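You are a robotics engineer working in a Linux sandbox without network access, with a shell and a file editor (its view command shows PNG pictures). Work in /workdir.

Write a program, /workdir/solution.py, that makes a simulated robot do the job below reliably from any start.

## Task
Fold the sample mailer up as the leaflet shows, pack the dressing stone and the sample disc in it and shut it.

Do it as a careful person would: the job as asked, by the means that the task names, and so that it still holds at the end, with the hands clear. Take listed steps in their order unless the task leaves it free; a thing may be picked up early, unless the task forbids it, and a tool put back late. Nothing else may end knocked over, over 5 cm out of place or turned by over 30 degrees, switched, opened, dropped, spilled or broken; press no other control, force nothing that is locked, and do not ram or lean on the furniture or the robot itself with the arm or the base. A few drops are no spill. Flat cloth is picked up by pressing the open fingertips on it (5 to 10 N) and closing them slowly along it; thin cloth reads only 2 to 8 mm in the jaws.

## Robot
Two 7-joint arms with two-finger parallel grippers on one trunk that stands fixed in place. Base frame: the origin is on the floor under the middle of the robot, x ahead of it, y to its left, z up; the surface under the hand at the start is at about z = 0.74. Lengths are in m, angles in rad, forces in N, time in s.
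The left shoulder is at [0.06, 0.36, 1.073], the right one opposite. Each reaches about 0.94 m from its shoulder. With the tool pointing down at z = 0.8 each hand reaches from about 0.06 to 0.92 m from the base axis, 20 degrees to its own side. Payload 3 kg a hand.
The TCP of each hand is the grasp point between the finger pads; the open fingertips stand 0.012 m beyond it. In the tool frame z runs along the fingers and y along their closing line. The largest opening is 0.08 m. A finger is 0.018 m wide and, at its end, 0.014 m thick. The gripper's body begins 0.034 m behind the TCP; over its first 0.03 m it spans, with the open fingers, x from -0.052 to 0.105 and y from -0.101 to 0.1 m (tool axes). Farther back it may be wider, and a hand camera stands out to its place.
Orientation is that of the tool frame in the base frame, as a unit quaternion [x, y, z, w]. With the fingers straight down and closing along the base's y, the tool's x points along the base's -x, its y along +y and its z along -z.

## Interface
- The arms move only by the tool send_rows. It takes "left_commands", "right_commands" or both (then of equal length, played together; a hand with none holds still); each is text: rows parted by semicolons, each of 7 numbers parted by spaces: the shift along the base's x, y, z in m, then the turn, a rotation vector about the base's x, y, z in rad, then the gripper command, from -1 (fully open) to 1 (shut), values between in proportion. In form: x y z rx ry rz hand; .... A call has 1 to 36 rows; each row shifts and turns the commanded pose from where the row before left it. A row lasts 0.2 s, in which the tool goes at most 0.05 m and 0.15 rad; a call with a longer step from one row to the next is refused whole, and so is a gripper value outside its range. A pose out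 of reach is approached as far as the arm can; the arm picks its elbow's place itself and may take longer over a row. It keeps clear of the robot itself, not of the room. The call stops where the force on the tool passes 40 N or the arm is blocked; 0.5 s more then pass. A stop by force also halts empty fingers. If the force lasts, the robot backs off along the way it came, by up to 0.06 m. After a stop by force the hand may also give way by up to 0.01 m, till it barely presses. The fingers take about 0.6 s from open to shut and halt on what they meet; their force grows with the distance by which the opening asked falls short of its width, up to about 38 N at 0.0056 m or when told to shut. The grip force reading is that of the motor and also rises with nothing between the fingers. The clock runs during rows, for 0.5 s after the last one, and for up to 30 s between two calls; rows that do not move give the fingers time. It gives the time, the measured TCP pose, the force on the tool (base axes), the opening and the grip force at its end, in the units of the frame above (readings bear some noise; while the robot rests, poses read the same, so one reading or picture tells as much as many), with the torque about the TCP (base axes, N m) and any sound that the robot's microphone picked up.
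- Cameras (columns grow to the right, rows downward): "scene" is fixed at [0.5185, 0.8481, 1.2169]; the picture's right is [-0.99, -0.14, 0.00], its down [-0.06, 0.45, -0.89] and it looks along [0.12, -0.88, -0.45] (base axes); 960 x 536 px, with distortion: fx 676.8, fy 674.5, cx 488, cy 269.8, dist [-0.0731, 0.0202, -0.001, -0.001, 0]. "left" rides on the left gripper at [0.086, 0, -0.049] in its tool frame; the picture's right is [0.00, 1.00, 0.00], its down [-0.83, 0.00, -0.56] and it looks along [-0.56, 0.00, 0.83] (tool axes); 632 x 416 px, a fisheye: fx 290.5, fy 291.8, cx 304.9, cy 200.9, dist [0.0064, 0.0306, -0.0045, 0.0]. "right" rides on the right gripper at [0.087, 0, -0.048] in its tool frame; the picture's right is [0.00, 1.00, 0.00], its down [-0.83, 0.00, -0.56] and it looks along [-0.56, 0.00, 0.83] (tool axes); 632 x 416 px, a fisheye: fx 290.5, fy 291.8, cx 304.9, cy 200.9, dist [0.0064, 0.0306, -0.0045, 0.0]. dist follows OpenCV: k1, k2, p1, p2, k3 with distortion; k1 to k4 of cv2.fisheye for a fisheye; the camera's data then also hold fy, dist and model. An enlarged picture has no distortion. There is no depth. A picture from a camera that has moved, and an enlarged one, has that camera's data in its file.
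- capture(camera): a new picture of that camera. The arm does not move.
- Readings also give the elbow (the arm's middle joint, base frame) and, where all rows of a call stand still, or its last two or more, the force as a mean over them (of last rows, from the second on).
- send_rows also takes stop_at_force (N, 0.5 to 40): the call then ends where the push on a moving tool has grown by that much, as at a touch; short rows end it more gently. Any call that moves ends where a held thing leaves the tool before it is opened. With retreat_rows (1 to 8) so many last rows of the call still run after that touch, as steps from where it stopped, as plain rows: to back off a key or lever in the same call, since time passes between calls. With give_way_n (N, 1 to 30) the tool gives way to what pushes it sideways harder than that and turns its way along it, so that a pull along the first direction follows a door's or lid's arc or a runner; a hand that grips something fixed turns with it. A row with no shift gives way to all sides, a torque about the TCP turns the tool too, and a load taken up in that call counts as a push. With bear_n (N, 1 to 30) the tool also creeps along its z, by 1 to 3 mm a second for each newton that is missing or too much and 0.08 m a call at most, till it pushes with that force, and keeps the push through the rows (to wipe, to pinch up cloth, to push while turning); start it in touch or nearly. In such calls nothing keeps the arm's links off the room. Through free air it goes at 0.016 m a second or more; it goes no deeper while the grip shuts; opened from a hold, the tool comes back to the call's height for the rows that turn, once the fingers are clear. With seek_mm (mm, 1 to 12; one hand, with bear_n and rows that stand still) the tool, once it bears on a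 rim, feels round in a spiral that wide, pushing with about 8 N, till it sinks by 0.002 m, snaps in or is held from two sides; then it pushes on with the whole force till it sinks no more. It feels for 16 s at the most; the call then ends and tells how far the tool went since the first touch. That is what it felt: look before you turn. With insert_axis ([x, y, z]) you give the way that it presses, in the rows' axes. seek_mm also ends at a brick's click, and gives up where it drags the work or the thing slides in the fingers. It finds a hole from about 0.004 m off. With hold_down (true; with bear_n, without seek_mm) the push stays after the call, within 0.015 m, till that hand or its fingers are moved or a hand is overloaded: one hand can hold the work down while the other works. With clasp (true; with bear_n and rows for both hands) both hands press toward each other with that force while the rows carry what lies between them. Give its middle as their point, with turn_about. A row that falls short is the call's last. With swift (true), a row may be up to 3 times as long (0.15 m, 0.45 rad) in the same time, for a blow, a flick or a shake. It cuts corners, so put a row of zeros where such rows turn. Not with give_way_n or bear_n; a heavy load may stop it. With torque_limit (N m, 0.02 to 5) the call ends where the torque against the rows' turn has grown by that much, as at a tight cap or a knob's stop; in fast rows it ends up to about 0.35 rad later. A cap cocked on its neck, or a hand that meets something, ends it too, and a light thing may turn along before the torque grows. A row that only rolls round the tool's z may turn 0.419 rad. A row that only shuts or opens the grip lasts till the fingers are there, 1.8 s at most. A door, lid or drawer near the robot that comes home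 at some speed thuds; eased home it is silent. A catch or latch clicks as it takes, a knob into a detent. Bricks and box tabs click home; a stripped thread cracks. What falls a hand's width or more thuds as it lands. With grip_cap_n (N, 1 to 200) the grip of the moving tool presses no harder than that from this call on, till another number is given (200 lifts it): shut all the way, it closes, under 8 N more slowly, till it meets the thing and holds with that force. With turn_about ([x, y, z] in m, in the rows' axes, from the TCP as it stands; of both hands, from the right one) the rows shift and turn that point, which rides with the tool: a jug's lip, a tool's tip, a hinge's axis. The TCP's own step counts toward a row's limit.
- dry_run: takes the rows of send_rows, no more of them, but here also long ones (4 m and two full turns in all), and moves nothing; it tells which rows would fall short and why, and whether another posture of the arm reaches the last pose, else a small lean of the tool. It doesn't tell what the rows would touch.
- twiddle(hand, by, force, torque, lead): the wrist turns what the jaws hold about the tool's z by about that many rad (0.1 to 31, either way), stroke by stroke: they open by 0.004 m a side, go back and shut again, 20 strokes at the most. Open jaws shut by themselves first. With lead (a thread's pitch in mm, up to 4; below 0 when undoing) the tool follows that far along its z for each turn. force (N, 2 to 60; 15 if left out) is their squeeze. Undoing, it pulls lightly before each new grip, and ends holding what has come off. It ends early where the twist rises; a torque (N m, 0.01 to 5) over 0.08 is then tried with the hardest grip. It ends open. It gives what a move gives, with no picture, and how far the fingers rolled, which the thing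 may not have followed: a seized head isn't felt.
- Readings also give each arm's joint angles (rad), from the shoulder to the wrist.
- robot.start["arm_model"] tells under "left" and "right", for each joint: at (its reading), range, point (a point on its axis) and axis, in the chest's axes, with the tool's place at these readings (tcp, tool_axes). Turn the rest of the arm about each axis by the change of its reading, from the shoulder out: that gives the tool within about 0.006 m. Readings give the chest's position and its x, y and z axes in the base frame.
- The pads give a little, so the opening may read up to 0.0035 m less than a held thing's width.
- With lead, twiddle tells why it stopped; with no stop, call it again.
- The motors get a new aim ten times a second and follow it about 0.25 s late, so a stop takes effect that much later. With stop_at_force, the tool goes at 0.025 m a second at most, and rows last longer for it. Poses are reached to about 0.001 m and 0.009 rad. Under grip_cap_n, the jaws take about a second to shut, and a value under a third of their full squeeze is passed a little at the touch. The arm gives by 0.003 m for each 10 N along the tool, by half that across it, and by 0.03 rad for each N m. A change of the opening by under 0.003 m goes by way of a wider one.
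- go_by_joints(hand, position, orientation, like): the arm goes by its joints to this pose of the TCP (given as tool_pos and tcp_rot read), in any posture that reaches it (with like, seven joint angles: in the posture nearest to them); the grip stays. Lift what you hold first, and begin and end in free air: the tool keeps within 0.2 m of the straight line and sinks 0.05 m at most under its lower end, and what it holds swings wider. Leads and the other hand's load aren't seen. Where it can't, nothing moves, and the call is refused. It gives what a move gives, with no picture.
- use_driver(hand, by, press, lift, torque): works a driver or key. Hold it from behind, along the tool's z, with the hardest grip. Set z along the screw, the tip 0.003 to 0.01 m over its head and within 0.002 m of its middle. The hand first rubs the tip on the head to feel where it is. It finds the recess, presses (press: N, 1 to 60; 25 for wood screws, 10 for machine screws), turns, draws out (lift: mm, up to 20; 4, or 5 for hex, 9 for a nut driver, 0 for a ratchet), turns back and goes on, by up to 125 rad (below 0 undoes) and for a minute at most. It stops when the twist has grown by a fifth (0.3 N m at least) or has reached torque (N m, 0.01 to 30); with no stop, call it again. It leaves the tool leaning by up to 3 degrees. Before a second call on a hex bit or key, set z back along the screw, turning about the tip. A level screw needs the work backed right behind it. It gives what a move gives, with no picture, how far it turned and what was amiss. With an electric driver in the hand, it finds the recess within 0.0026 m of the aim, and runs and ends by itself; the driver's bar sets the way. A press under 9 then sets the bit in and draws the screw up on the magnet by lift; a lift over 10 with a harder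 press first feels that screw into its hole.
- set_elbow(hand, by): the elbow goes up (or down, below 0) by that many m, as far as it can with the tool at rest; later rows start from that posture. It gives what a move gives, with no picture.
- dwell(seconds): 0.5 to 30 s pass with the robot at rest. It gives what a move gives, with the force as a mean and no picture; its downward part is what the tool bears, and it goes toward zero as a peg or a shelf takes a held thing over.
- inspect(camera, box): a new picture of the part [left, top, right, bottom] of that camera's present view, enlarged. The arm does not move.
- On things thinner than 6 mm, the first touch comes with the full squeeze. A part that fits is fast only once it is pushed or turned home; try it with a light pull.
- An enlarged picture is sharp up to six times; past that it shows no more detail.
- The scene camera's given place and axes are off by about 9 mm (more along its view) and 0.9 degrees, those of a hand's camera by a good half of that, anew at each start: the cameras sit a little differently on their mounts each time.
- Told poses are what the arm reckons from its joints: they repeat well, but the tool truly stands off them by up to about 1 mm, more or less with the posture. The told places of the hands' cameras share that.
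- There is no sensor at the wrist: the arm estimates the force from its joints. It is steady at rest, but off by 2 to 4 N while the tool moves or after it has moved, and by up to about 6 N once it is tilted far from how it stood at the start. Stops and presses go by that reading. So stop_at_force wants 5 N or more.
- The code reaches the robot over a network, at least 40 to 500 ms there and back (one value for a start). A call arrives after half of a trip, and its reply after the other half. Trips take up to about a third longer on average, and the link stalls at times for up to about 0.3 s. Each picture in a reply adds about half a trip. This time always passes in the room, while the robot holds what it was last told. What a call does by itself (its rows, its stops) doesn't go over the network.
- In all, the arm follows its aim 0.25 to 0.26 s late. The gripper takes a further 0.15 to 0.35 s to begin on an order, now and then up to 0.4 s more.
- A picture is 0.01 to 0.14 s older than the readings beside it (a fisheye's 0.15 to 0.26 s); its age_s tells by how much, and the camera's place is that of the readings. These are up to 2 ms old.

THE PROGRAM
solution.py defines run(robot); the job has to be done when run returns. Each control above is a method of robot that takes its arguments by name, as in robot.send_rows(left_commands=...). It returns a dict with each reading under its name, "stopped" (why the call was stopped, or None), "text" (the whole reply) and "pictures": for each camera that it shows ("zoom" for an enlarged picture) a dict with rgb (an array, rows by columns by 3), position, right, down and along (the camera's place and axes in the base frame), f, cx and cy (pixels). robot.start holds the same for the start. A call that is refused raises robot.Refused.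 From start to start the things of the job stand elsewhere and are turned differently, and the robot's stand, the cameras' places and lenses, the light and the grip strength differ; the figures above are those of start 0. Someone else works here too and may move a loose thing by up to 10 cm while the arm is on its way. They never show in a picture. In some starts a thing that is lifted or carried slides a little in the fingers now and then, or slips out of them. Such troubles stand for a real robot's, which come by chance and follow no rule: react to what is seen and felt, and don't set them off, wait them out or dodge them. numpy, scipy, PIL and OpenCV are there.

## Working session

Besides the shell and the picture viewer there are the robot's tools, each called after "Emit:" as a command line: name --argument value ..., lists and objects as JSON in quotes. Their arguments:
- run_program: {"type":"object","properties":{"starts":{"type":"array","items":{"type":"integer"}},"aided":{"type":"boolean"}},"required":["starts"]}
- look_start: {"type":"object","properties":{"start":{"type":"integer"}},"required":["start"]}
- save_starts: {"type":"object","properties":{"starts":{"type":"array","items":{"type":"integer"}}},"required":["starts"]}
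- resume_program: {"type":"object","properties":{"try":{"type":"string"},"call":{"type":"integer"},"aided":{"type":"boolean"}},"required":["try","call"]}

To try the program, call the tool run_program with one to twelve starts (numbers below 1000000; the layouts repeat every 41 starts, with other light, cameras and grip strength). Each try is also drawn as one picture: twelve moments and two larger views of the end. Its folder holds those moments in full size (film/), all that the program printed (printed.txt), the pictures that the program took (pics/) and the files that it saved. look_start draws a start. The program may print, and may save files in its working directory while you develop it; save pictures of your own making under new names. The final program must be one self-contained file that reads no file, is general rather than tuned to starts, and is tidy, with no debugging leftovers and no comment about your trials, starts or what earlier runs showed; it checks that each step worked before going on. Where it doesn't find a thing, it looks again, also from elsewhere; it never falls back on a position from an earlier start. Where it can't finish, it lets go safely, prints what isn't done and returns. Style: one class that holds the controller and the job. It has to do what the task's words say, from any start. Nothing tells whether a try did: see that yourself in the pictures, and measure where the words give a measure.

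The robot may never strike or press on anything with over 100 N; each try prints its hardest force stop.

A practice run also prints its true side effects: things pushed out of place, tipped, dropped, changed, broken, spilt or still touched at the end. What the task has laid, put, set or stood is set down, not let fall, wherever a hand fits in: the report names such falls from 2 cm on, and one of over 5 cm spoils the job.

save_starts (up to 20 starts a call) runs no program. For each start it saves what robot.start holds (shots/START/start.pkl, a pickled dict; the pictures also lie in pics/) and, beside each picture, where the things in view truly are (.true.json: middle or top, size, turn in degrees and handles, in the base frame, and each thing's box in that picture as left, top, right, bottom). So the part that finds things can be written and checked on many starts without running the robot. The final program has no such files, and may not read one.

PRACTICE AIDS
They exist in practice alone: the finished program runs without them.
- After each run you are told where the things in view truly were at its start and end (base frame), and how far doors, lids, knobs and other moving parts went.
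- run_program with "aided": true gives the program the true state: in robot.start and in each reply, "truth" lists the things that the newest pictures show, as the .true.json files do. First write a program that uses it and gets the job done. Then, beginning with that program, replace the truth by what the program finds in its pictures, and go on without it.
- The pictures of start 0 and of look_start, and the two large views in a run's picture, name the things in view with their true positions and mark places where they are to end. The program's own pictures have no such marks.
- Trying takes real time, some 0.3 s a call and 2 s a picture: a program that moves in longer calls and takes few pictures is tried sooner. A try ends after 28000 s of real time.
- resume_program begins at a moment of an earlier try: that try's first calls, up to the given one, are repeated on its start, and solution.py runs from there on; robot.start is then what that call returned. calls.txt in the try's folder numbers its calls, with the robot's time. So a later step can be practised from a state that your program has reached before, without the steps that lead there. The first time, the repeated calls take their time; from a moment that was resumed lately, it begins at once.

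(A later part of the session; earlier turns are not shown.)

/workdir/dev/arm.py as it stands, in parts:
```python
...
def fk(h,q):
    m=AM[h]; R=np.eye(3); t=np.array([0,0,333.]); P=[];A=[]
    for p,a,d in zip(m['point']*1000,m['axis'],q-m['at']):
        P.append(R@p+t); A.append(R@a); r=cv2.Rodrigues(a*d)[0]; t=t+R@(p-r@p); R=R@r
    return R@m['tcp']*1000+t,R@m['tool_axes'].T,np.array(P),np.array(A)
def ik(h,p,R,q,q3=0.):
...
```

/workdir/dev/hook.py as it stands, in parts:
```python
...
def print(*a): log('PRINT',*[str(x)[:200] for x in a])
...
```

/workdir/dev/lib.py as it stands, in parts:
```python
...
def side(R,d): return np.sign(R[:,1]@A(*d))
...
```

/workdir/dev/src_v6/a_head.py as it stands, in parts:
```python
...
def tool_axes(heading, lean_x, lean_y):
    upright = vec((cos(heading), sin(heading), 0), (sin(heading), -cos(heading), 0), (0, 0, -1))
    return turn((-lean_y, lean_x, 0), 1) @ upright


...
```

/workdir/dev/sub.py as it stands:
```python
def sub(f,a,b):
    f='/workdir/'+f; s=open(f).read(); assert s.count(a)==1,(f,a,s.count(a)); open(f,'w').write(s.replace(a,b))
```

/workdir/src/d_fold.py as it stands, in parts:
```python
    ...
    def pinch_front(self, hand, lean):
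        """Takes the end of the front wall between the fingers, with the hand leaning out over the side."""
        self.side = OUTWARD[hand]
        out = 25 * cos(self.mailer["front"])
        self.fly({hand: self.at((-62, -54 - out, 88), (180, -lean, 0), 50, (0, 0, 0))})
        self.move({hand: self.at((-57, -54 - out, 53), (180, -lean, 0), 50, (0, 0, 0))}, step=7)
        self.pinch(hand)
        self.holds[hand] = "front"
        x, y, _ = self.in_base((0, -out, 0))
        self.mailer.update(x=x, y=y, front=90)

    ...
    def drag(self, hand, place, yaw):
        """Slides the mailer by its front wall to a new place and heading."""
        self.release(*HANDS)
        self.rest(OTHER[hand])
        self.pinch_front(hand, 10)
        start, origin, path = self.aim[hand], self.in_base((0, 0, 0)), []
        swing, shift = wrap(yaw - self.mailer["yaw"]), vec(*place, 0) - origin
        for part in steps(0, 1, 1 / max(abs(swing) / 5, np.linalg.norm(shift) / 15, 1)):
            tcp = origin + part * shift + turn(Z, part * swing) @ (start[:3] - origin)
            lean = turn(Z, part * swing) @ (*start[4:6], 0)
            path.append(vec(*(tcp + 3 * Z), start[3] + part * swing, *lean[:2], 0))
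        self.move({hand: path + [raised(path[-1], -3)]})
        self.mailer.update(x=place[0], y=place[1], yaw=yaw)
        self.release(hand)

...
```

```bash
cd /workdir && cat runs/077_start140/log.txt | cut -c1-300; ls runs/077_start140/pics runs/077_start140/film; python3 - <<'E'
import cv2,glob,numpy as np
d='runs/077_start140/pics/'
a=cv2.imread(sorted(glob.glob(d+'*scene.png'))[-1]); b=cv2.imread(sorted(glob.glob(d+'*right.png'))[-1])
b=cv2.resize(b,(814,536)); cv2.imwrite('m.jpg',np.hstack([a,b]))
E
```

```text
t: 270.7
left_tool_pos: [0.4402, -0.0482, 0.7939]
left_tcp_rot: [-0.028, 0.996, 0.0, 0.086]
left_ft_force: [1.3, 0.8, 4.0]
left_mean force: [-0.04, 1.07, 5.06]
left_ft_torque: [0.04, -0.3, 0.1]
left_width: 0.0029
left_grasp_force: 28.5
left_joint angles: [0.382, 0.55, 0.4, 2.189, -0.834, 0.44, 1.534]
left_elbow: [0.2611, 0.2441, 1.3031]
right_tool_pos: [0.4993, -0.3305, 1.04]
right_tcp_rot: [-0.382, 0.924, 0.001, 0.002]
right_ft_force: [-1.7, 1.3, 0.6]
right_mean force: [-1.57, 1.33, 0.54]
right_ft_torque: [-0.09, -0.21, -0.22]
right_width: 0.0797
right_grasp_force: 0.0
right_joint angles: [0.113, -0.288, -0.045, 2.47, -0.012, 0.956, -0.707]
right_elbow: [0.05, -0.3652, 1.3991]
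chest position: [-0.0001, -0.0, 1.073]
chest axes: [[1.0, 0.0, 0.0001], [0.0, 1.0, 0.0], [-0.0001, 0.0, 1.0]]
truth {'Lfe': -11.2, 'front': 90.2, 'Lo': 0.0, 'back': 88.0, 'Lt': 0.1, 'Lbe': -18.3, 'Lw': 0.2, 'lid': 0.8, 'Li': -0.0, 'Rfe': -11.2, 'tuck': 0.6, 'Ro': 0.2, 'floor': 0.0, 'x': 494.4, 'y': 8.9, 'yaw': 3.2}
#3 view_from.fly t=274 Lfe=-11 front=90 back=87 Lbe=-18 Rfe=-11 TEXT ['right hand out of reach, approached as far as the arm can: row 6 (row 6: joint 2, 4 at its end (1 is at the shoulder); short by 0.006 m and 0.017 rad)']
CRASH Traceback (most recent call last):
  File "solution.py", line 1463, in run
    j.view_from({'right':vec(430,20,180)},130,15,420)
    ~~~~~~~~~~~^^^^^^^^^^^^^^^^^^^^^^^^^^^^^^^^^^^^^^
  File "solution.py", line 665, in view_from
    self.fly(poses)
    ~~~~~~~~^^^^^^^
  File "solution.py", line 519, in fly
    self.move(paths)
    ~~~~~~~~~^^^^^^^
  File "solution.py", line 491, in move
    raise Setback(trouble)
<run_path>.Setback: a pose was out of reach

runs/077_start140/film:
00_0s.png
01_34s.png
02_46s.png
03_63s.png
04_84s.png
05_109s.png
06_123s.png
07_150s.png
08_185s.png
09_219s.png
10_246s.png
11_274s.png

runs/077_start140/pics:
146_scene.json
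146_scene.pngTraceback (most recent call last):
  File "<stdin>", line 3, in <module>
IndexError: list index out of range
```

View /workdir/m.jpg

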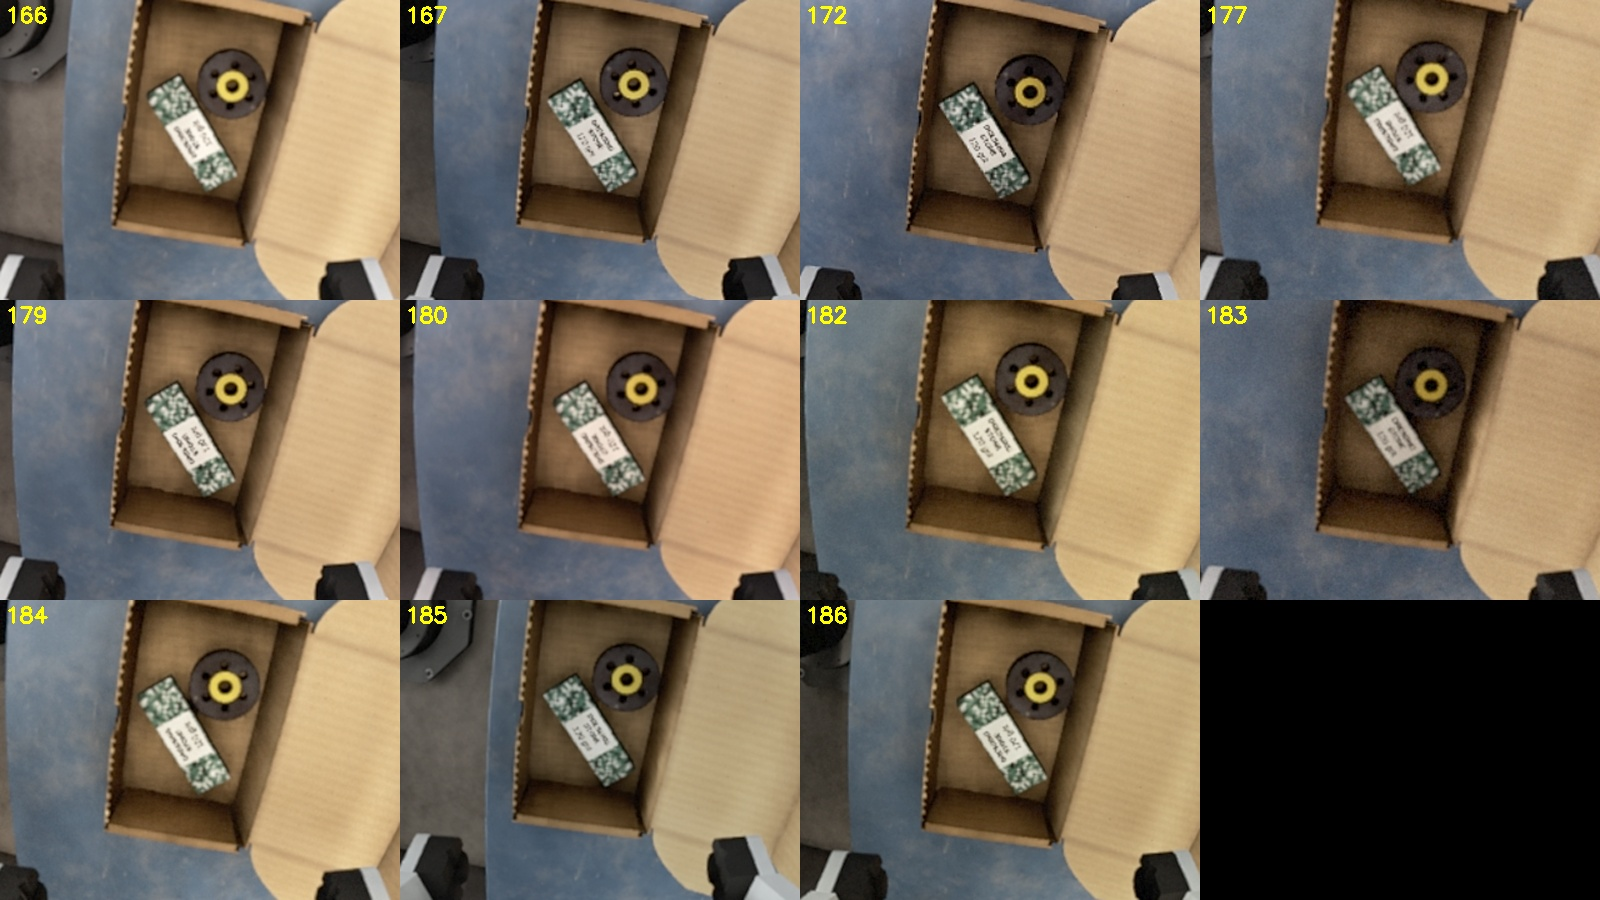

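View /workdir/runs/077_start140/pics/146_scene.png

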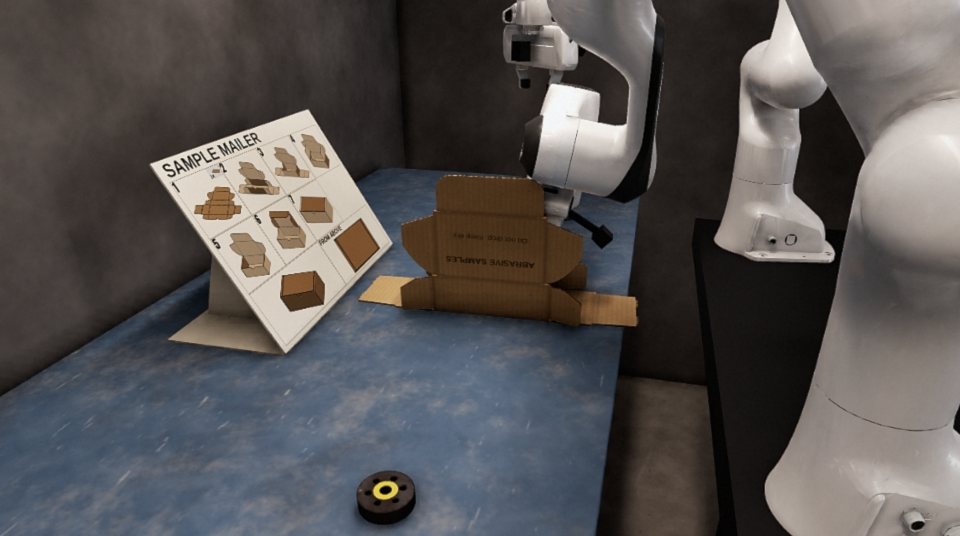

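```bash
cd /workdir && python3 - <<'E'
import numpy as np
np.set_printoptions(precision=2,suppress=True)
exec(open('src/a_head.py').read()); exec(open('dev/arm.py').read())
q=np.array([0.382, 0.55, 0.4, 2.189, -0.834, 0.44, 1.534])
for x in (440,540):
  for lx,ly in ((-10,0),(0,0),(10,0),(15,0),(0,-6),(10,-4)):
    qq,P,A=ik('left',np.array([x,-49,53.]),tool_axes(183,lx,ly),q,0.4)
    p,R,P,A=fk('left',qq)
    w=P[5]-A[5]*((P[5]-P[4])@A[5])
    print(x,lx,ly,qq,'wrist',w.round(),'axis6',A[5])
E
```

```text
440 -10 0 [ 0.38  0.55  0.4   2.19 -0.84  0.43  1.54] wrist [397.  39. 256.] axis6 [0.98 0.08 0.17]
440 0 0 [ 0.39  0.56  0.4   2.15 -0.44  0.5   1.18] wrist [402.  30. 260.] axis6 [0.9  0.43 0.  ]
440 10 0 [ 0.39  0.59  0.4   2.08 -0.17  0.65  0.93] wrist [421.  19. 267.] axis6 [ 0.76  0.64 -0.13]
440 15 0 [ 0.38  0.61  0.4   2.03 -0.07  0.74  0.85] wrist [434.  14. 269.] axis6 [ 0.69  0.7  -0.19]
440 0 -6 [ 0.42  0.58  0.4   2.09 -0.5   0.64  1.24] wrist [407.  10. 267.] axis6 [0.93 0.37 0.04]
440 10 -4 [ 0.4   0.6   0.4   2.03 -0.23  0.73  1.  ] wrist [426.   7. 270.] axis6 [ 0.8   0.59 -0.1 ]
540 -10 0 [ 0.31  0.69  0.4   1.94 -0.75  0.52  1.31] wrist [477.  35. 252.] axis6 [0.94 0.31 0.17]
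540 0 0 [ 0.32  0.71  0.4   1.87 -0.44  0.65  1.04] wrist [491.  24. 260.] axis6 [0.83 0.55 0.  ]
540 10 0 [ 0.32  0.76  0.4   1.76 -0.23  0.82  0.86] wrist [516.  14. 267.] axis6 [ 0.71  0.69 -0.13]
540 15 0 [ 0.32  0.79  0.4   1.69 -0.16  0.92  0.8 ] wrist [531.  11. 270.] axis6 [ 0.66  0.73 -0.18]
540 0 -6 [ 0.35  0.74  0.4   1.8  -0.51  0.78  1.1 ] wrist [496.   5. 267.] axis6 [0.87 0.5  0.05]
540 10 -4 [ 0.34  0.78  0.4   1.71 -0.29  0.9   0.91] wrist [520.   3. 271.] axis6 [ 0.75  0.66 -0.09]
```

```bash
cd /workdir && python3 - <<'E'
exec(open('dev/sub.py').read())
sub('src/d_fold.py','self.pinch_front(hand, 10)','self.pinch_front(hand, -12)')
sub('src/d_fold.py','"""Slides the mailer by its front wall to a new place and heading."""','"""Slides the mailer by its front wall to a new place and heading, with the wrist leaning clear of the lid."""')
sub('src/d_fold.py','with the hand leaning out over the side."""','with the hand leaning outward by this much."""')
E
./final.sh; awk 'length>120' solution.py; cp -r src dev/src_v7; cp solution.py dev/solution_078.py; cat src/a_head.py src/a_sight.py
```

```text
1346 solution.py
"""Folds the sample mailer, packs the dressing stone and the sample disc, and shuts it.

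Lengths are in mm and angles in degrees; heights count from the table.
The mailer frame has its origin under the middle of the floor panel, u along its long side
and v toward the lid. A hand pose is [x, y, z, heading, lean x, lean y, opening]: the TCP, the
side that the hand camera is on, and how far the wrist leans over toward x and y.
"""
import contextlib
import itertools
import re
from functools import partial

import cv2
import numpy as np
from scipy.optimize import least_squares
from scipy.spatial.transform import Rotation

RAD = np.pi / 180
X, Y, Z = np.eye(3)
TABLE = 740.0
HANDS = ("left", "right")
OUTWARD = {"left": 1, "right": -1}
OTHER = {"left": "right", "right": "left"}
SHOULDER = {"left": np.array((60, 360, 333)), "right": np.array((60, -360, 333))}
ARM_LENGTH = 705.0
ITEM_HAND = {"stone": "right", "disc": "left"}
ITEM_HEIGHT = 17.0
OPEN = 80.0
TIP = 12.0
PAD = 13.5
PAD_CORNERS = np.array([(x, y, z) for x, z in ((-8, 7), (8, 7), (-9, 6), (9, 6), (-9, -11), (9, -11))
                        for y in (-PAD / 2, PAD / 2)])
HAND_PARTS = (((-10, 10), (-25, 25), (-34, 6)), ((-35, 31), (-100, 100), (-100, -34)),
              ((-55, 45), (-45, 45), (-300, -100)), ((30, 110), (-20, 20), (-110, -50)))


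class Setback(Exception):
    """A step of the job did not go as planned."""


def vec(*values):
    return np.array(values, float)


def cos(angle):
    return np.cos(angle * RAD)


def sin(angle):
    return np.sin(angle * RAD)


def wrap(angle, middle=0.0, span=360.0):
    return (angle - middle + span / 2) % span - span / 2 + middle


def turn(axis, angle):
    return cv2.Rodrigues(np.asarray(axis, float) * (angle * RAD))[0]


def tool_axes(heading, lean_x, lean_y):
    upright = vec((cos(heading), sin(heading), 0), (sin(heading), -cos(heading), 0), (0, 0, -1))
    return turn((-lean_y, lean_x, 0), 1) @ upright


def tool_angles(axes):
    up = -axes[:, 2]
    side = np.hypot(up[0], up[1]) + 1e-12
    lean_x, lean_y = up[:2] / side * np.arctan2(side, up[2]) / RAD
    camera = turn((lean_y, -lean_x, 0), 1) @ axes[:, 0]
    return np.arctan2(camera[1], camera[0]) / RAD, lean_x, lean_y


def blend(table, key):
    """The row of a table that lies at this value of its first column, without that column."""
    table = np.array(table, float)
    return np.array([np.interp(key, table[:, 0], column) for column in table.T[1:]])


def steps(first, last, size):
    return np.linspace(first, last, int(np.ceil(abs(last - first) / size)) + 1)


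def raised(pose, height):
    return pose + vec(0, 0, height, 0, 0, 0, 0)


def within_reach(hand, pose):
    """The pose, drawn in toward the hand's shoulder if the arm is too short for it."""
    up = -tool_axes(*pose[3:6])[:, 2]
    flange = pose[:3] + 207 * up - SHOULDER[hand]
    across = flange - up * (flange @ up)
    *wrist, height = flange - 88 * across / np.linalg.norm(across)
    excess = max(1 - np.sqrt(ARM_LENGTH ** 2 - height ** 2) / np.linalg.norm(wrist), 0)
    return pose - excess * vec(*wrist, 0, 0, 0, 0, 0)


def span(panel, first, last):
    """The states that a panel may be in."""
    return [{panel: angle} for angle in steps(first, last, 4)]


def cut_panels():
    """name -> (parent, a point of the crease, the crease's axis, outline) of the flat blank."""
    panels = {}

    def add(name, parent, crease, outward, outline):
        corners = cv2.convexHull(np.float32(outline))[:, 0]
        rim = np.vstack([np.linspace(a, b, int(np.linalg.norm(b - a) / 6) + 1, endpoint=False)
                         for a, b in zip(corners, np.roll(corners, -1, 0))])
        panels[name] = (parent, vec(*crease, 1.5), np.cross(vec(*outward, 0), Z), np.c_[rim, np.full(len(rim), 1.5)])

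    def both(half):
        return half + [(-u, v) for u, v in half]

    add("floor", None, (0, 54), (0, -1), both([(93.3, -54), (93.3, 54)]))
    add("front", "floor", (0, -54), (0, -1), both([(90, -114.4), (90, -54)]))
    add("back", "floor", (0, 54), (0, 1), both([(90, 54), (90, 115)]))
    add("lid", "back", (0, 115), (0, 1), both([(82, 115), (82, 219.6)]))
    add("tuck", "lid", (0, 219.6), (0, 1),
        both([(79.5, 219.6), (79.5, 254), (77, 264), (69.5, 271.5), (59.5, 274)]))
    ear = ((0, 2.5), (49.3, 6.5), (49.3, 43), (24, 57), (0, 58.5))
    wing = ((0, 3.5), (9, 4.5), (19, 9), (28, 16), (38, 26), (46, 36), (53, 47), (53, 82), (3, 99), (0, 99))
    for side, s in (("right ", 1), ("left ", -1)):
        for wall, f in (("front", -1), ("back", 1)):
            add(side + wall + " ear", wall, (s * 90, f * 84.5), (s, 0),
                [(s * (90 + out), f * (54 + up)) for out, up in ear])
        for name, parent, rim in (("outer", "floor", ((93.3, 55), (154.3, 55))),
                                  ("top", side + "outer", ((154.3, 51), (161.1, 51))),
                                  ("inner", side + "top", ((161.1, 51), (219.3, 48)))):
            add(side + name, parent, (s * rim[0][0], 0), (s, 0),
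                [(s * u, f * v) for u, v in rim for f in (1, -1)])
        add(side + "wing", "lid", (s * 82, 166.3), (s, 0), [(s * (82 + out), 115 + up) for out, up in wing])
    return panels


PANELS = cut_panels()
RIM_ENDS = np.cumsum([len(panel[3]) for panel in PANELS.values()])
RIM_OF = dict(zip(PANELS, np.split(np.arange(RIM_ENDS[-1]), RIM_ENDS[:-1])))
RIM_NEXT = np.concatenate([np.roll(indices, -1) for indices in RIM_OF.values()])
BACK = span("back", 30, 98)
LID_OPEN = [{"lid": angle, "tuck": bend} for angle in range(-80, 65, 8) for bend in (0, 30, 52, 64)]
LID_AJAR = [{"lid": 90 - gape, "tuck": 90 + gape / 3} for gape in range(0, 28, 2)]
TIPPED = [{"floor": tilt, "back": angle} for angle in range(0, 100, 3) for tilt in (0, angle) if tilt < 55]


def fold(angles):
    """name -> (rotation, shift) that takes a panel from the flat blank to its folded place."""
    placed = {None: (np.eye(3), np.zeros(3))}
    for name, (parent, crease, axis, _) in PANELS.items():
        rotation, shift = placed[parent]
        bend = turn(axis, angles.get(name, 0.0))
        placed[name] = (rotation @ bend, shift + rotation @ (crease - bend @ crease))
    del placed[None]
    return placed


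def rims(mailer):
    """Points round all panels, and the panels' normals there, in the base frame."""
    placed, to_base = fold(mailer), turn(Z, mailer["yaw"])
    points = np.vstack([PANELS[name][3] @ rotation.T + shift for name, (rotation, shift) in placed.items()])
    normals = np.repeat([rotation[:, 2] for rotation, _ in placed.values()], np.diff(RIM_ENDS, prepend=0), 0)
    return points @ to_base.T + (mailer["x"], mailer["y"], 0), normals @ to_base.T


def in_corner(corner, stage, slack, height):
    """The pose with the shut fingertips in an inner corner of the flat blank, when that lies at (x, y, yaw)."""
    (u, v, way_u, way_v), (x, y, yaw) = corner, stage
    stand_off = vec(7 * abs(cos(yaw)) + PAD * abs(sin(yaw)), 7 * abs(sin(yaw)) + PAD * abs(cos(yaw))) + slack
    spot = turn(Z, yaw) @ (u + way_u * stand_off[0], v + way_v * stand_off[1], height + TIP)
    return vec(*(spot + (x, y, 0)), 180, 0, 0, 0)


def project(view, points, mount=None):
    """The pixels at which points appear. The mount is how far the camera sits off its told place."""
    mount = view["mount"] if mount is None else mount
    x, y, z = np.moveaxis(((points - view["place"]) @ view["axes"] - mount[:3]) @ turn(mount[3:], 1), -1, 0)
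    side = np.hypot(x, y) + 1e-9
    angle = np.minimum(np.arctan2(side, z), 1.9)
    scale = angle * np.polyval([*view["dist"][::-1], 1], angle ** 2) / side
    return np.stack([view["f"] * x * scale + view["cx"], view["fy"] * y * scale + view["cy"]], -1)


def sample(image, pixels):
    return cv2.remap(image, np.float32(pixels), None, cv2.INTER_LINEAR)


def shades(rgb):
    """Lightness, warmth (red over blue) and greenness, all as logarithms."""
    red, green, blue = np.moveaxis(np.log(np.float32(rgb) + 10), -1, 0)
    return np.dstack([(red + green + blue) / 3, red - blue, green - (red + blue) / 2])


def level_grid(low, high, size, height):
    x, y = np.meshgrid(np.arange(low[0], high[0], size), np.arange(low[1], high[1], size), indexing="ij")
    return np.dstack([x, y, np.full(x.shape, height)])


CELL = 5
MAP = level_grid((200, -750), (1050, 750), CELL, 0)
FINGER_ROW = 265


def covered(view, points):
    """The pixels that the mailer covers."""
    mask = np.zeros(view["card"].shape, np.uint8)
    for panel in np.split(np.int32(project(view, points) * 8), RIM_ENDS[:-1]):
        cv2.fillPoly(mask, [panel], 1, shift=3)
    return mask


def overlap(views, mailer):
    """Grows with the card, and falls with the table, that is seen where this mailer would be."""
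    points = rims(mailer)[0]
    return sum(view["card"][covered(view, points).view(bool)].sum() for view in views)


def climb(views, mailer, strides, rounds=3):
    """Changes the named measures of the mailer, in ever shorter strides, while its overlap grows."""
    best = overlap(views, mailer)
    for scale in 0.5 ** np.arange(rounds):
        before = -np.inf
        while best > before:
            before = best
            for name, sign in itertools.product(strides, (1, -1)):
                other = {**mailer, name: mailer[name] + sign * scale * strides[name]}
                score = overlap(views, other)
                if score > best + 10:
                    mailer, best = other, score
    return mailer


def find_edges(view, mailer, reach):
    """Pairs points of the mailer's silhouette with the nearest border between card and table."""
    points, normals = rims(mailer)
    pixels, mask = project(view, points), covered(view, points) * np.float32(1)
    across = (pixels[RIM_NEXT] - pixels) @ ((0, 1), (-1, 0))
    across /= np.linalg.norm(across, axis=1, keepdims=True) + 1e-9
    thickness = np.abs(((project(view, points + 1.5 * normals) - pixels) * across).sum(1))
    index, outward = np.tile(np.arange(len(points)), 2), np.r_[across, -across]
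    middle = (pixels + pixels[RIM_NEXT])[index] / 2

    def along(image, offsets):
        return sample(image, middle[:, None] + (thickness[index, None] + offsets)[..., None] * outward[:, None])

    offsets = np.arange(-reach, reach + 0.1, 0.25)
    drop = along(view["tint"], offsets - 1) - along(view["tint"], offsets + 1)
    border = (along(view["card"], offsets - 2.5) > 0.5) & (along(view["card"], offsets + 3.5) < -0.6)
    best = np.argmax(drop * border * (1 - 0.4 * (offsets / reach) ** 2), 1)
    free = along(mask, vec(2.5, 4, 6)).max(1) < 0.5
    good = free & border[np.arange(len(best)), best] & (np.abs(offsets[best]) < reach)
    return index[good], outward[good], ((middle * outward).sum(1) + offsets[best])[good]


def refine(views, mailer, doubts, mounts=(), reaches=(8, 4)):
    """Fits the named measures of the mailer, and any camera mounts given, to the edges in the pictures.

    Returns the mailer, and for each picture the number of edge points that agree with it.
    """
    names, prior = list(doubts), vec(*(mailer[name] for name in doubts), *np.zeros(6 * len(mounts)))
    spread = vec(*doubts.values(), *(6, 6, 6, 0.7, 0.7, 0.7) * len(mounts))

    def misses(values):
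        points = rims({**mailer, **dict(zip(names, values))})[0]
        points = (points + points[RIM_NEXT]) / 2
        moved = {id(mount): part for mount, part in zip(mounts, values[len(names):].reshape(-1, 6))}
        return [(project(view, points[index], moved.get(id(view["mount"]))) * outward).sum(1) - found
                for view, (index, outward, found) in zip(views, edges)]

    values = prior
    for reach in reaches:
        edges = [find_edges(view, mailer, reach) for view in views]
        values = least_squares(lambda v: np.concatenate([*misses(v), (v - prior) / spread]), values,
                               loss="cauchy", f_scale=reach / 5, x_scale=spread, max_nfev=12).x
        mailer = {**mailer, **dict(zip(names, values))}
        for mount, part in zip(mounts, values[len(names):].reshape(-1, 6)):
            mount[:] = part
    return mailer, [int((np.abs(miss) < 1.5).sum()) for miss in misses(values)]


def item_traits(lightness, greenness, greyness, size):
    """What tells the items from table and card, with broad shadows taken out."""
    detail = lightness - cv2.GaussianBlur(lightness, (0, 0), 14 / size)
    return np.float32(np.dstack([1.3 * detail, 6 * greenness, 0.7 * greyness]))


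def item_pattern(name, yaw, size):
    """The traits of an item seen from above, and the part of that pattern that counts."""
    half = {"stone": 62, "disc": 40}[name]
    grid = level_grid((-half, -half), (half + 1, half + 1), size, 0) @ turn(Z, yaw)
    along, across, _ = np.abs(np.moveaxis(grid, -1, 0))
    if name == "stone":
        body, label = [np.clip(np.minimum(length - along, 16 - across) / size + 0.5, 0, 1) for length in (50, 22)]
        traits, mask = (0.8 * label + 0.1 * body, (body - label) / 7, body), (along < 59) & (across < 25)
    else:
        radius = np.hypot(along, across)
        body, ring = np.float32(radius < 28), np.float32((radius > 5.5) & (radius < 11.5))
        traits, mask = (1.1 * ring - 0.8 * body, ring / 5, body - ring), radius < 27
    return item_traits(*(cv2.GaussianBlur(trait, (0, 0), 2 / size) for trait in traits), size), np.uint8(mask)


def match_item(view, name, low, high, size, height, yaws):
    """How well, where and at what yaw an item fits best in this part of a level plane."""
    grid = level_grid(low, high, size, height)
    rgb = cv2.GaussianBlur(sample(np.float32(view["rgb"]), project(view, grid)), (0, 0), 2 / size)
    lightness, warmth, greenness = np.moveaxis(shades(rgb) - (0, view["table"], 0), -1, 0)
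    image = item_traits(lightness, greenness - 0.22 * np.maximum(warmth - 0.4, 0),
                        np.interp(warmth, (0.12, 0.3, 0.55, 0.75), (0, 1, 1, 0)), size)
    image += np.random.default_rng(0).normal(0, 0.05, image.shape).astype(np.float32)
    found = []
    for yaw in yaws:
        pattern, mask = item_pattern(name, yaw, size)
        _, score, _, (column, row) = cv2.minMaxLoc(cv2.matchTemplate(image, pattern, cv2.TM_CCOEFF_NORMED, mask=mask))
        found.append((score, *grid[row + len(pattern) // 2, column + len(pattern) // 2, :2], yaw))
    return max(found)


def read_picture(picture, mount, table=None):
    """Adds the camera's pose to a picture, and for each pixel whether it shows card (1) or table (-1)."""
    view = dict(picture, mount=mount, place=1000 * vec(*picture["position"]) - TABLE * Z,
                axes=vec(picture["right"], picture["down"], picture["along"]).T)
    rgb = cv2.GaussianBlur(np.float32(picture["rgb"]), (0, 0), 0.8)
    lightness, warmth, _ = np.moveaxis(shades(rgb), -1, 0)
    view["table"] = np.percentile(warmth, 18) if table is None else table
    warmth = warmth - view["table"]
    glare = np.interp(np.average(lightness, weights=(warmth < 0.1) + 1e-6), (4.65, 4.9), (0, 0.17))
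    warmth += glare * np.interp(lightness, (5, 5.25), (0, 1)) * (warmth > 0.45)
    view["card"] = np.float32(np.interp(warmth, (0.22, 0.36, 0.55, 0.7), (-1, -0.2, -0.2, 1))
                              * np.clip(2 * (lightness - 2.6), 0, 1))
    view["light"] = np.ascontiguousarray(lightness)
    view["tint"] = rgb[..., 0] - rgb[..., 2] * np.float32(np.exp(view["table"] + 0.1))
    return view


def allow_for_hand(view, pose):
    """Keeps the pixels that a hand in this pose covers from counting as table."""
    mask = np.zeros(view["card"].shape, np.uint8)
    for part in HAND_PARTS:
        corners = vec(*itertools.product(*part)) @ tool_axes(*pose[3:6]).T + pose[:3]
        cv2.fillConvexPoly(mask, cv2.convexHull(np.int32(project(view, corners))), 1)
    view["card"][(mask > 0) & (view["card"] < -0.2)] = -0.2


def misfit(views, mailer):
    """The share of this mailer's silhouette in which the pictures show the table."""
    inside = np.concatenate([view["card"][covered(view, rims(mailer)[0]).view(bool)] for view in views])
    return ((inside < -0.6).sum() + 200) / ((np.abs(inside) > 0.6).sum() + 200)


def fit_mailer(views, mailer, choices):
    """The state of the mailer that suits the pictures best, near the given one.

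    Each choice lists the states that some panels may be in, or names a small panel that may be at any angle.
    """
    listed = [choice for choice in choices if isinstance(choice, list)]
    for stride in (8, 2):
        for states in listed:
            mailer = max(({**mailer, **state} for state in states), key=lambda state: overlap(views, state))
        mailer = climb(views, mailer, {"x": stride, "y": stride, "yaw": stride / 2}, 2)
    panels = {"front", "back", "lid", "tuck", *(name for states in listed for name in states[0])}
    mailer = refine(views, mailer, {"x": 5, "y": 5, "yaw": 2, **dict.fromkeys(sorted(panels), 1.5)})[0]
    for panel in (choice for choice in choices if isinstance(choice, str)):
        mailer[panel] = max(range(-20, 125, 3), key=lambda angle: rim_contrast(views, {**mailer, panel: angle}, panel))
    return mailer


def rim_contrast(views, mailer, panel):
    """How plainly the pictures show edges round a panel, even against other card."""
    points, total = rims(mailer)[0][RIM_OF[panel]], 0
    for view in views:
        pixels = project(view, points)
        along = np.roll(pixels, -1, 0) - pixels
        across = along @ ((0, 1), (-1, 0)) / (np.linalg.norm(along, axis=1, keepdims=True) + 1e-9)
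        comb = pixels[:, None] + np.arange(-2, 3)[:, None] * across[:, None]
        profile = sum(sample(view["light"], comb + part * along[:, None]) for part in (0.1, 0.37, 0.63, 0.9)) / 4
        total += np.tanh(np.ptp(profile, axis=1) / 0.15).mean()
    return total / len(views)


def find_mailer(views, mailer):
    """Searches the whole table for a mailer that is folded like the given one."""
    card = sum(sample(view["card"], project(view, MAP)) for view in views)
    middle = MAP[np.unravel_index(cv2.GaussianBlur(card, (0, 0), 14).argmax(), card.shape)]
    guesses = []
    for yaw in range(0, 360, 30):
        x, y, _ = middle - rims({**mailer, "x": 0, "y": 0, "yaw": yaw})[0].mean(0)
        guesses.append(climb(views, {**mailer, "x": x, "y": y, "yaw": yaw}, {"x": 20, "y": 20, "yaw": 8}, 1))
    return climb(views, max(guesses, key=lambda guess: overlap(views, guess)), {"x": 8, "y": 8, "yaw": 4})


def table_room(views, mailer):
    """For each cell of the map, how far it is from the table's edge and from things that stand on the table."""
    bare = np.uint8(sum(sample(view["card"][:FINGER_ROW], project(view, MAP)) < -0.6 for view in views) > 0)
    bare = cv2.morphologyEx(cv2.medianBlur(bare, 5), cv2.MORPH_OPEN, np.ones((9, 9)))
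    table = cv2.fillConvexPoly(np.zeros_like(bare), cv2.convexHull(cv2.findNonZero(bare)), 1)
    for panel in np.split(np.int32((rims(mailer)[0] - MAP[0, 0])[:, 1::-1] / CELL), RIM_ENDS[:-1]):
        cv2.fillPoly(bare, [panel], 1)
    bare = table * cv2.morphologyEx(bare, cv2.MORPH_CLOSE, np.ones((19, 19)))
    return CELL * cv2.distanceTransform(np.pad(bare, 1), cv2.DIST_L2, 5)[1:-1, 1:-1]
```

Emit:
run_program --starts '[190,191,192,193,194,195,196,197,198,199,200,201]'

```text
start 190: the program ran to its end; ended at 935 s after 433 calls; force stops 0; side effects: none; picture: runs/078_start190/film.png
truly, at the start (base frame, m): sample mailer middle [0.513, -0.126, 0.741], turned -79.0 degrees; dressing stone middle [0.636, -0.335, 0.748], turned 59.0 degrees; sample mailer inside top [0.517, -0.125, 0.743], turned -79.0 degrees; sample disc middle [0.53, 0.202, 0.748], turned 22.0 degrees; sample mailer left inner wall middle [0.477, 0.062, 0.741], turned to 0.0 degrees (shut 90.0, open 0.0); sample mailer left wall top middle [0.483, 0.029, 0.741], turned to 0.0 degrees (shut 90.0, open 0.0); sample mailer left back ear middle [0.573, 0.001, 0.741], turned to 0.0 degrees (shut 90.0, open 0.0); sample mailer left outer wall middle [0.49, -0.004, 0.741], turned to -0.0 degrees (shut 90.0, open 0.0); sample mailer left lid wing middle [0.658, 0.008, 0.741], turned to 0.0 degrees (shut 90.0, open 0.0); sample mailer left front ear middle [0.41, -0.03, 0.741], turned to -0.0 degrees (shut 90.0, open 0.0); sample mailer right front ear middle [0.453, -0.253, 0.741], turned to -0.0 degrees (shut 90.0, open 0.0); sample mailer back wall middle [0.596, -0.11, 0.741], turned to -0.0 degrees (shut 90.0, open 0.0); sample mailer right outer wall middle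 [0.536, -0.248, 0.741], turned to -0.0 degrees (shut 90.0, open 0.0); sample mailer right wall top middle [0.542, -0.281, 0.741], turned to 0.0 degrees (shut 90.0, open 0.0); sample mailer right inner wall middle [0.549, -0.314, 0.741], turned to 0.0 degrees (shut 90.0, open 0.0); sample mailer front wall middle [0.43, -0.142, 0.741], turned to 0.0 degrees (shut 90.0, open 0.0)
truly, at the end (base frame, m): sample mailer right wall top middle [0.569, -0.089, 0.803], turned to 85.9 degrees (shut 90.0, open 0.0); sample mailer left wall top middle [0.574, 0.091, 0.803], turned to 81.3 degrees (shut 90.0, open 0.0); sample mailer right outer wall middle [0.569, -0.093, 0.772], turned to 89.6 degrees (shut 90.0, open 0.0); sample mailer left outer wall middle [0.574, 0.094, 0.772], turned to 89.6 degrees (shut 90.0, open 0.0); sample mailer right inner wall middle [0.569, -0.086, 0.773], turned to 93.4 degrees (shut 90.0, open 0.0); sample mailer left inner wall middle [0.574, 0.087, 0.774], turned to 98.0 degrees (shut 90.0, open 0.0); sample mailer lid middle [0.572, 0.001, 0.8], turned to 91.3 degrees (shut 90.0, open 0.0); sample mailer front wall middle [0.517, 0.002, 0.772], turned to 89.1 degrees (shut 90.0, open 0.0)
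truly, parts that move: sample mailer left inner wall turns from 90 (shut) to 0 (open) degrees: 0 at the start, 0 to 103.7 on the way, 98 at the end; sample mailer left wall top turns from 90 (shut) to 0 (open) degrees: 0 at the start, -0.5 to 98 on the way, 81.3 at the end; sample mailer left back ear turns from 90 (shut) to 0 (open) degrees: 0 at the start, -30.2 to 160.6 on the way, 89.5 at the end; sample mailer left outer wall turns from 90 (shut) to 0 (open) degrees: -0 at the start, -0.8 to 90.6 on the way, 89.6 at the end; sample mailer left lid wing turns from 90 (shut) to 0 (open) degrees: 0 at the start, 0 to 160 on the way, 93.9 at the end; sample mailer left front ear turns from 90 (shut) to 0 (open) degrees: -0 at the start, -24.3 to 160.4 on the way, 89.5 at the end; sample mailer right front ear turns from 90 (shut) to 0 (open) degrees: -0 at the start, -24.3 to 160.7 on the way, 89.5 at the end; sample mailer back wall turns from 90 (shut) to 0 (open) degrees: -0 at the start, -0 to 148.8 on the way, 91.2 at the end
Setback: stopped in row 13 (right hand): the held thing left the tool; the commanded pose is now the measured one
The mailer is folded, packed and shut.

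start 191: the program ran to its end; ended at 913 s after 407 calls; force stops 0; side effects: none; picture: runs/078_start191/film.png
truly, at the start (base frame, m): sample mailer middle [0.544, 0.035, 0.741], turned -73.0 degrees; dressing stone middle [0.719, -0.231, 0.748], turned -115.0 degrees; sample mailer inside top [0.548, 0.037, 0.743], turned -73.0 degrees; sample disc middle [0.56, 0.341, 0.748], turned 66.0 degrees; sample mailer right inner wall middle [0.599, -0.148, 0.741], turned to 0.0 degrees (shut 90.0, open 0.0); sample mailer right wall top middle [0.59, -0.116, 0.741], turned to 0.0 degrees (shut 90.0, open 0.0); sample mailer right outer wall middle [0.58, -0.083, 0.741], turned to -0.0 degrees (shut 90.0, open 0.0); sample mailer right back ear middle [0.657, -0.05, 0.741], turned to 0.0 degrees (shut 90.0, open 0.0); sample mailer right front ear middle [0.497, -0.097, 0.741], turned to -0.0 degrees (shut 90.0, open 0.0); sample mailer left inner wall middle [0.49, 0.219, 0.741], turned to 0.0 degrees (shut 90.0, open 0.0); sample mailer left wall top middle [0.499, 0.187, 0.741], turned to 0.0 degrees (shut 90.0, open 0.0); sample mailer left outer wall middle [0.509, 0.154, 0.741], turned to -0.0 degrees (shut 90.0, open 0.0); sample mailer left front ear middle [0.432, 0.121, 0.741], turned to -0.0 degrees (shut 90.0, open 0.0); sample mailer right lid wing middle [0.735, -0.017, 0.741], turned to 0.0 degrees (shut 90.0, open 0.0); sample mailer left back ear middle [0.592, 0.168, 0.741], turned to 0.0 degrees (shut 90.0, open 0.0); sample mailer front wall middle [0.464, 0.011, 0.741], turned to 0.0 degrees (shut 90.0, open 0.0)
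truly, at the end (base frame, m): sample mailer right wall top middle [0.538, -0.091, 0.803], turned to 80.8 degrees (shut 90.0, open 0.0); sample mailer left wall top middle [0.54, 0.089, 0.803], turned to 83.1 degrees (shut 90.0, open 0.0); sample mailer right outer wall middle [0.538, -0.094, 0.772], turned to 89.6 degrees (shut 90.0, open 0.0); sample mailer left outer wall middle [0.54, 0.093, 0.772], turned to 89.6 degrees (shut 90.0, open 0.0); sample mailer right inner wall middle [0.538, -0.087, 0.774], turned to 98.5 degrees (shut 90.0, open 0.0); sample mailer right lid wing middle [0.538, -0.08, 0.78], turned to 96.7 degrees (shut 90.0, open 0.0); sample mailer left lid wing middle [0.54, 0.079, 0.78], turned to 95.2 degrees (shut 90.0, open 0.0); sample mailer lid middle [0.539, -0.001, 0.802], turned to 89.0 degrees (shut 90.0, open 0.0); sample mailer tuck flap middle [0.487, 0.0, 0.775], turned to 90.6 degrees (shut 90.0, open 0.0); sample mailer front wall middle [0.484, 0.0, 0.772], turned to 89.1 degrees (shut 90.0, open 0.0); sample mailer back wall middle [0.592, -0.002, 0.772], turned to 91.2 degrees (shut 90.0, open 0.0)
truly, parts that move: sample mailer right inner wall turns from 90 (shut) to 0 (open) degrees: 0 at the start, 0 to 105.9 on the way, 98.5 at the end; sample mailer right wall top turns from 90 (shut) to 0 (open) degrees: 0 at the start, 0 to 98 on the way, 80.8 at the end; sample mailer right outer wall turns from 90 (shut) to 0 (open) degrees: -0 at the start, -0 to 90.5 on the way, 89.6 at the end; sample mailer right back ear turns from 90 (shut) to 0 (open) degrees: 0 at the start, -28.4 to 157.8 on the way, 89.5 at the end; sample mailer right front ear turns from 90 (shut) to 0 (open) degrees: -0 at the start, -24.9 to 162.9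 on the way, 89.5 at the end; sample mailer left inner wall turns from 90 (shut) to 0 (open) degrees: 0 at the start, 0 to 110.6 on the way, 96.2 at the end; sample mailer left wall top turns from 90 (shut) to 0 (open) degrees: 0 at the start, -0.4 to 97.7 on the way, 83.1 at the end; sample mailer left outer wall turns from 90 (shut) to 0 (open) degrees: -0 at the start, -0.5 to 90.6 on the way, 89.6 at the end
The mailer is folded, packed and shut.

start 192: the program ran to its end; ended at 980 s after 406 calls; force stops 0; side effects: none; picture: runs/078_start192/film.png
truly, at the start (base frame, m): sample mailer middle [0.586, -0.088, 0.741], turned -49.0 degrees; dressing stone middle [0.604, -0.379, 0.748], turned -71.0 degrees; sample mailer inside top [0.589, -0.085, 0.743], turned -49.0 degrees; sample disc middle [0.542, 0.334, 0.748], turned -129.0 degrees; sample mailer left lid wing middle [0.644, 0.101, 0.741], turned to 0.0 degrees (shut 90.0, open 0.0); sample mailer left back ear middle [0.574, 0.052, 0.741], turned to 0.0 degrees (shut 90.0, open 0.0); sample mailer left wall top middle [0.482, 0.031, 0.741], turned to 0.0 degrees (shut 90.0, open 0.0); sample mailer left inner wall middle [0.461, 0.056, 0.741], turned to 0.0 degrees (shut 90.0, open 0.0); sample mailer left outer wall middle [0.505, 0.006, 0.741], turned to -0.0 degrees (shut 90.0, open 0.0); sample mailer lid middle [0.712, 0.022, 0.741], turned to -0.0 degrees (shut 90.0, open 0.0); sample mailer back wall middle [0.65, -0.032, 0.741], turned to -0.0 degrees (shut 90.0, open 0.0); sample mailer tuck flap middle [0.772, 0.074, 0.741], turned to -0.0 degrees (shut 90.0, open 0.0); sample mailer right front ear middle [0.598, -0.228, 0.741], turned to -0.0 degrees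 (shut 90.0, open 0.0); sample mailer left front ear middle [0.449, -0.057, 0.741], turned to -0.0 degrees (shut 90.0, open 0.0); sample mailer right lid wing middle [0.781, -0.057, 0.741], turned to 0.0 degrees (shut 90.0, open 0.0); sample mailer right outer wall middle [0.668, -0.182, 0.741], turned to -0.0 degrees (shut 90.0, open 0.0)
truly, at the end (base frame, m): sample mailer left wall top middle [0.562, 0.09, 0.803], turned to 82.7 degrees (shut 90.0, open 0.0); sample mailer right wall top middle [0.563, -0.091, 0.803], turned to 81.4 degrees (shut 90.0, open 0.0); sample mailer left outer wall middle [0.562, 0.093, 0.772], turned to 89.6 degrees (shut 90.0, open 0.0); sample mailer right outer wall middle [0.563, -0.094, 0.772], turned to 89.6 degrees (shut 90.0, open 0.0); sample mailer right lid wing middle [0.563, -0.08, 0.78], turned to 95.5 degrees (shut 90.0, open 0.0); sample mailer right inner wall middle [0.563, -0.087, 0.774], turned to 97.9 degrees (shut 90.0, open 0.0); sample mailer lid middle [0.563, -0.001, 0.802], turned to 89.2 degrees (shut 90.0, open 0.0); sample mailer tuck flap middle [0.511, -0.001, 0.775], turned to 90.4 degrees (shut 90.0, open 0.0); sample mailer front wall middle [0.508, -0.001, 0.772], turned to 89.1 degrees (shut 90.0, open 0.0)
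truly, parts that move: sample mailer left lid wing turns from 90 (shut) to 0 (open) degrees: 0 at the start, 0 to 163.6 on the way, 96 at the end; sample mailer left back ear turns from 90 (shut) to 0 (open) degrees: 0 at the start, -35.6 to 160.1 on the way, 89.5 at the end; sample mailer left wall top turns from 90 (shut) to 0 (open) degrees: 0 at the start, -0.3 to 98.5 on the way, 82.7 at the end; sample mailer left inner wall turns from 90 (shut) to 0 (open) degrees: 0 at the start, 0 to 104.8 on the way, 96.6 at the end; sample mailer left outer wall turns from 90 (shut) to 0 (open) degrees: -0 at the start, -0.4 to 90.5 on the way, 89.6 at the end; sample mailer lid turns from 90 (shut) to 0 (open) degrees: -0 at the start, -108.7 to 89.3 on the way, 89.2 at the end; sample mailer back wall turns from 90 (shut) to 0 (open) degrees: -0 at the start, -0 to 149.9 on the way, 91.3 at the end; sample mailer tuck flap turns from 90 (shut) to 0 (open) degrees: -0 at the start, -0.6 to 112.3 on the way, 90.4 at the end
The mailer is folded, packed and shut.

start 193: the program ran to its end; ended at 850 s after 445 calls; force stops 5, the hardest at 45 N; side effects: none; picture: runs/078_start193/film.png
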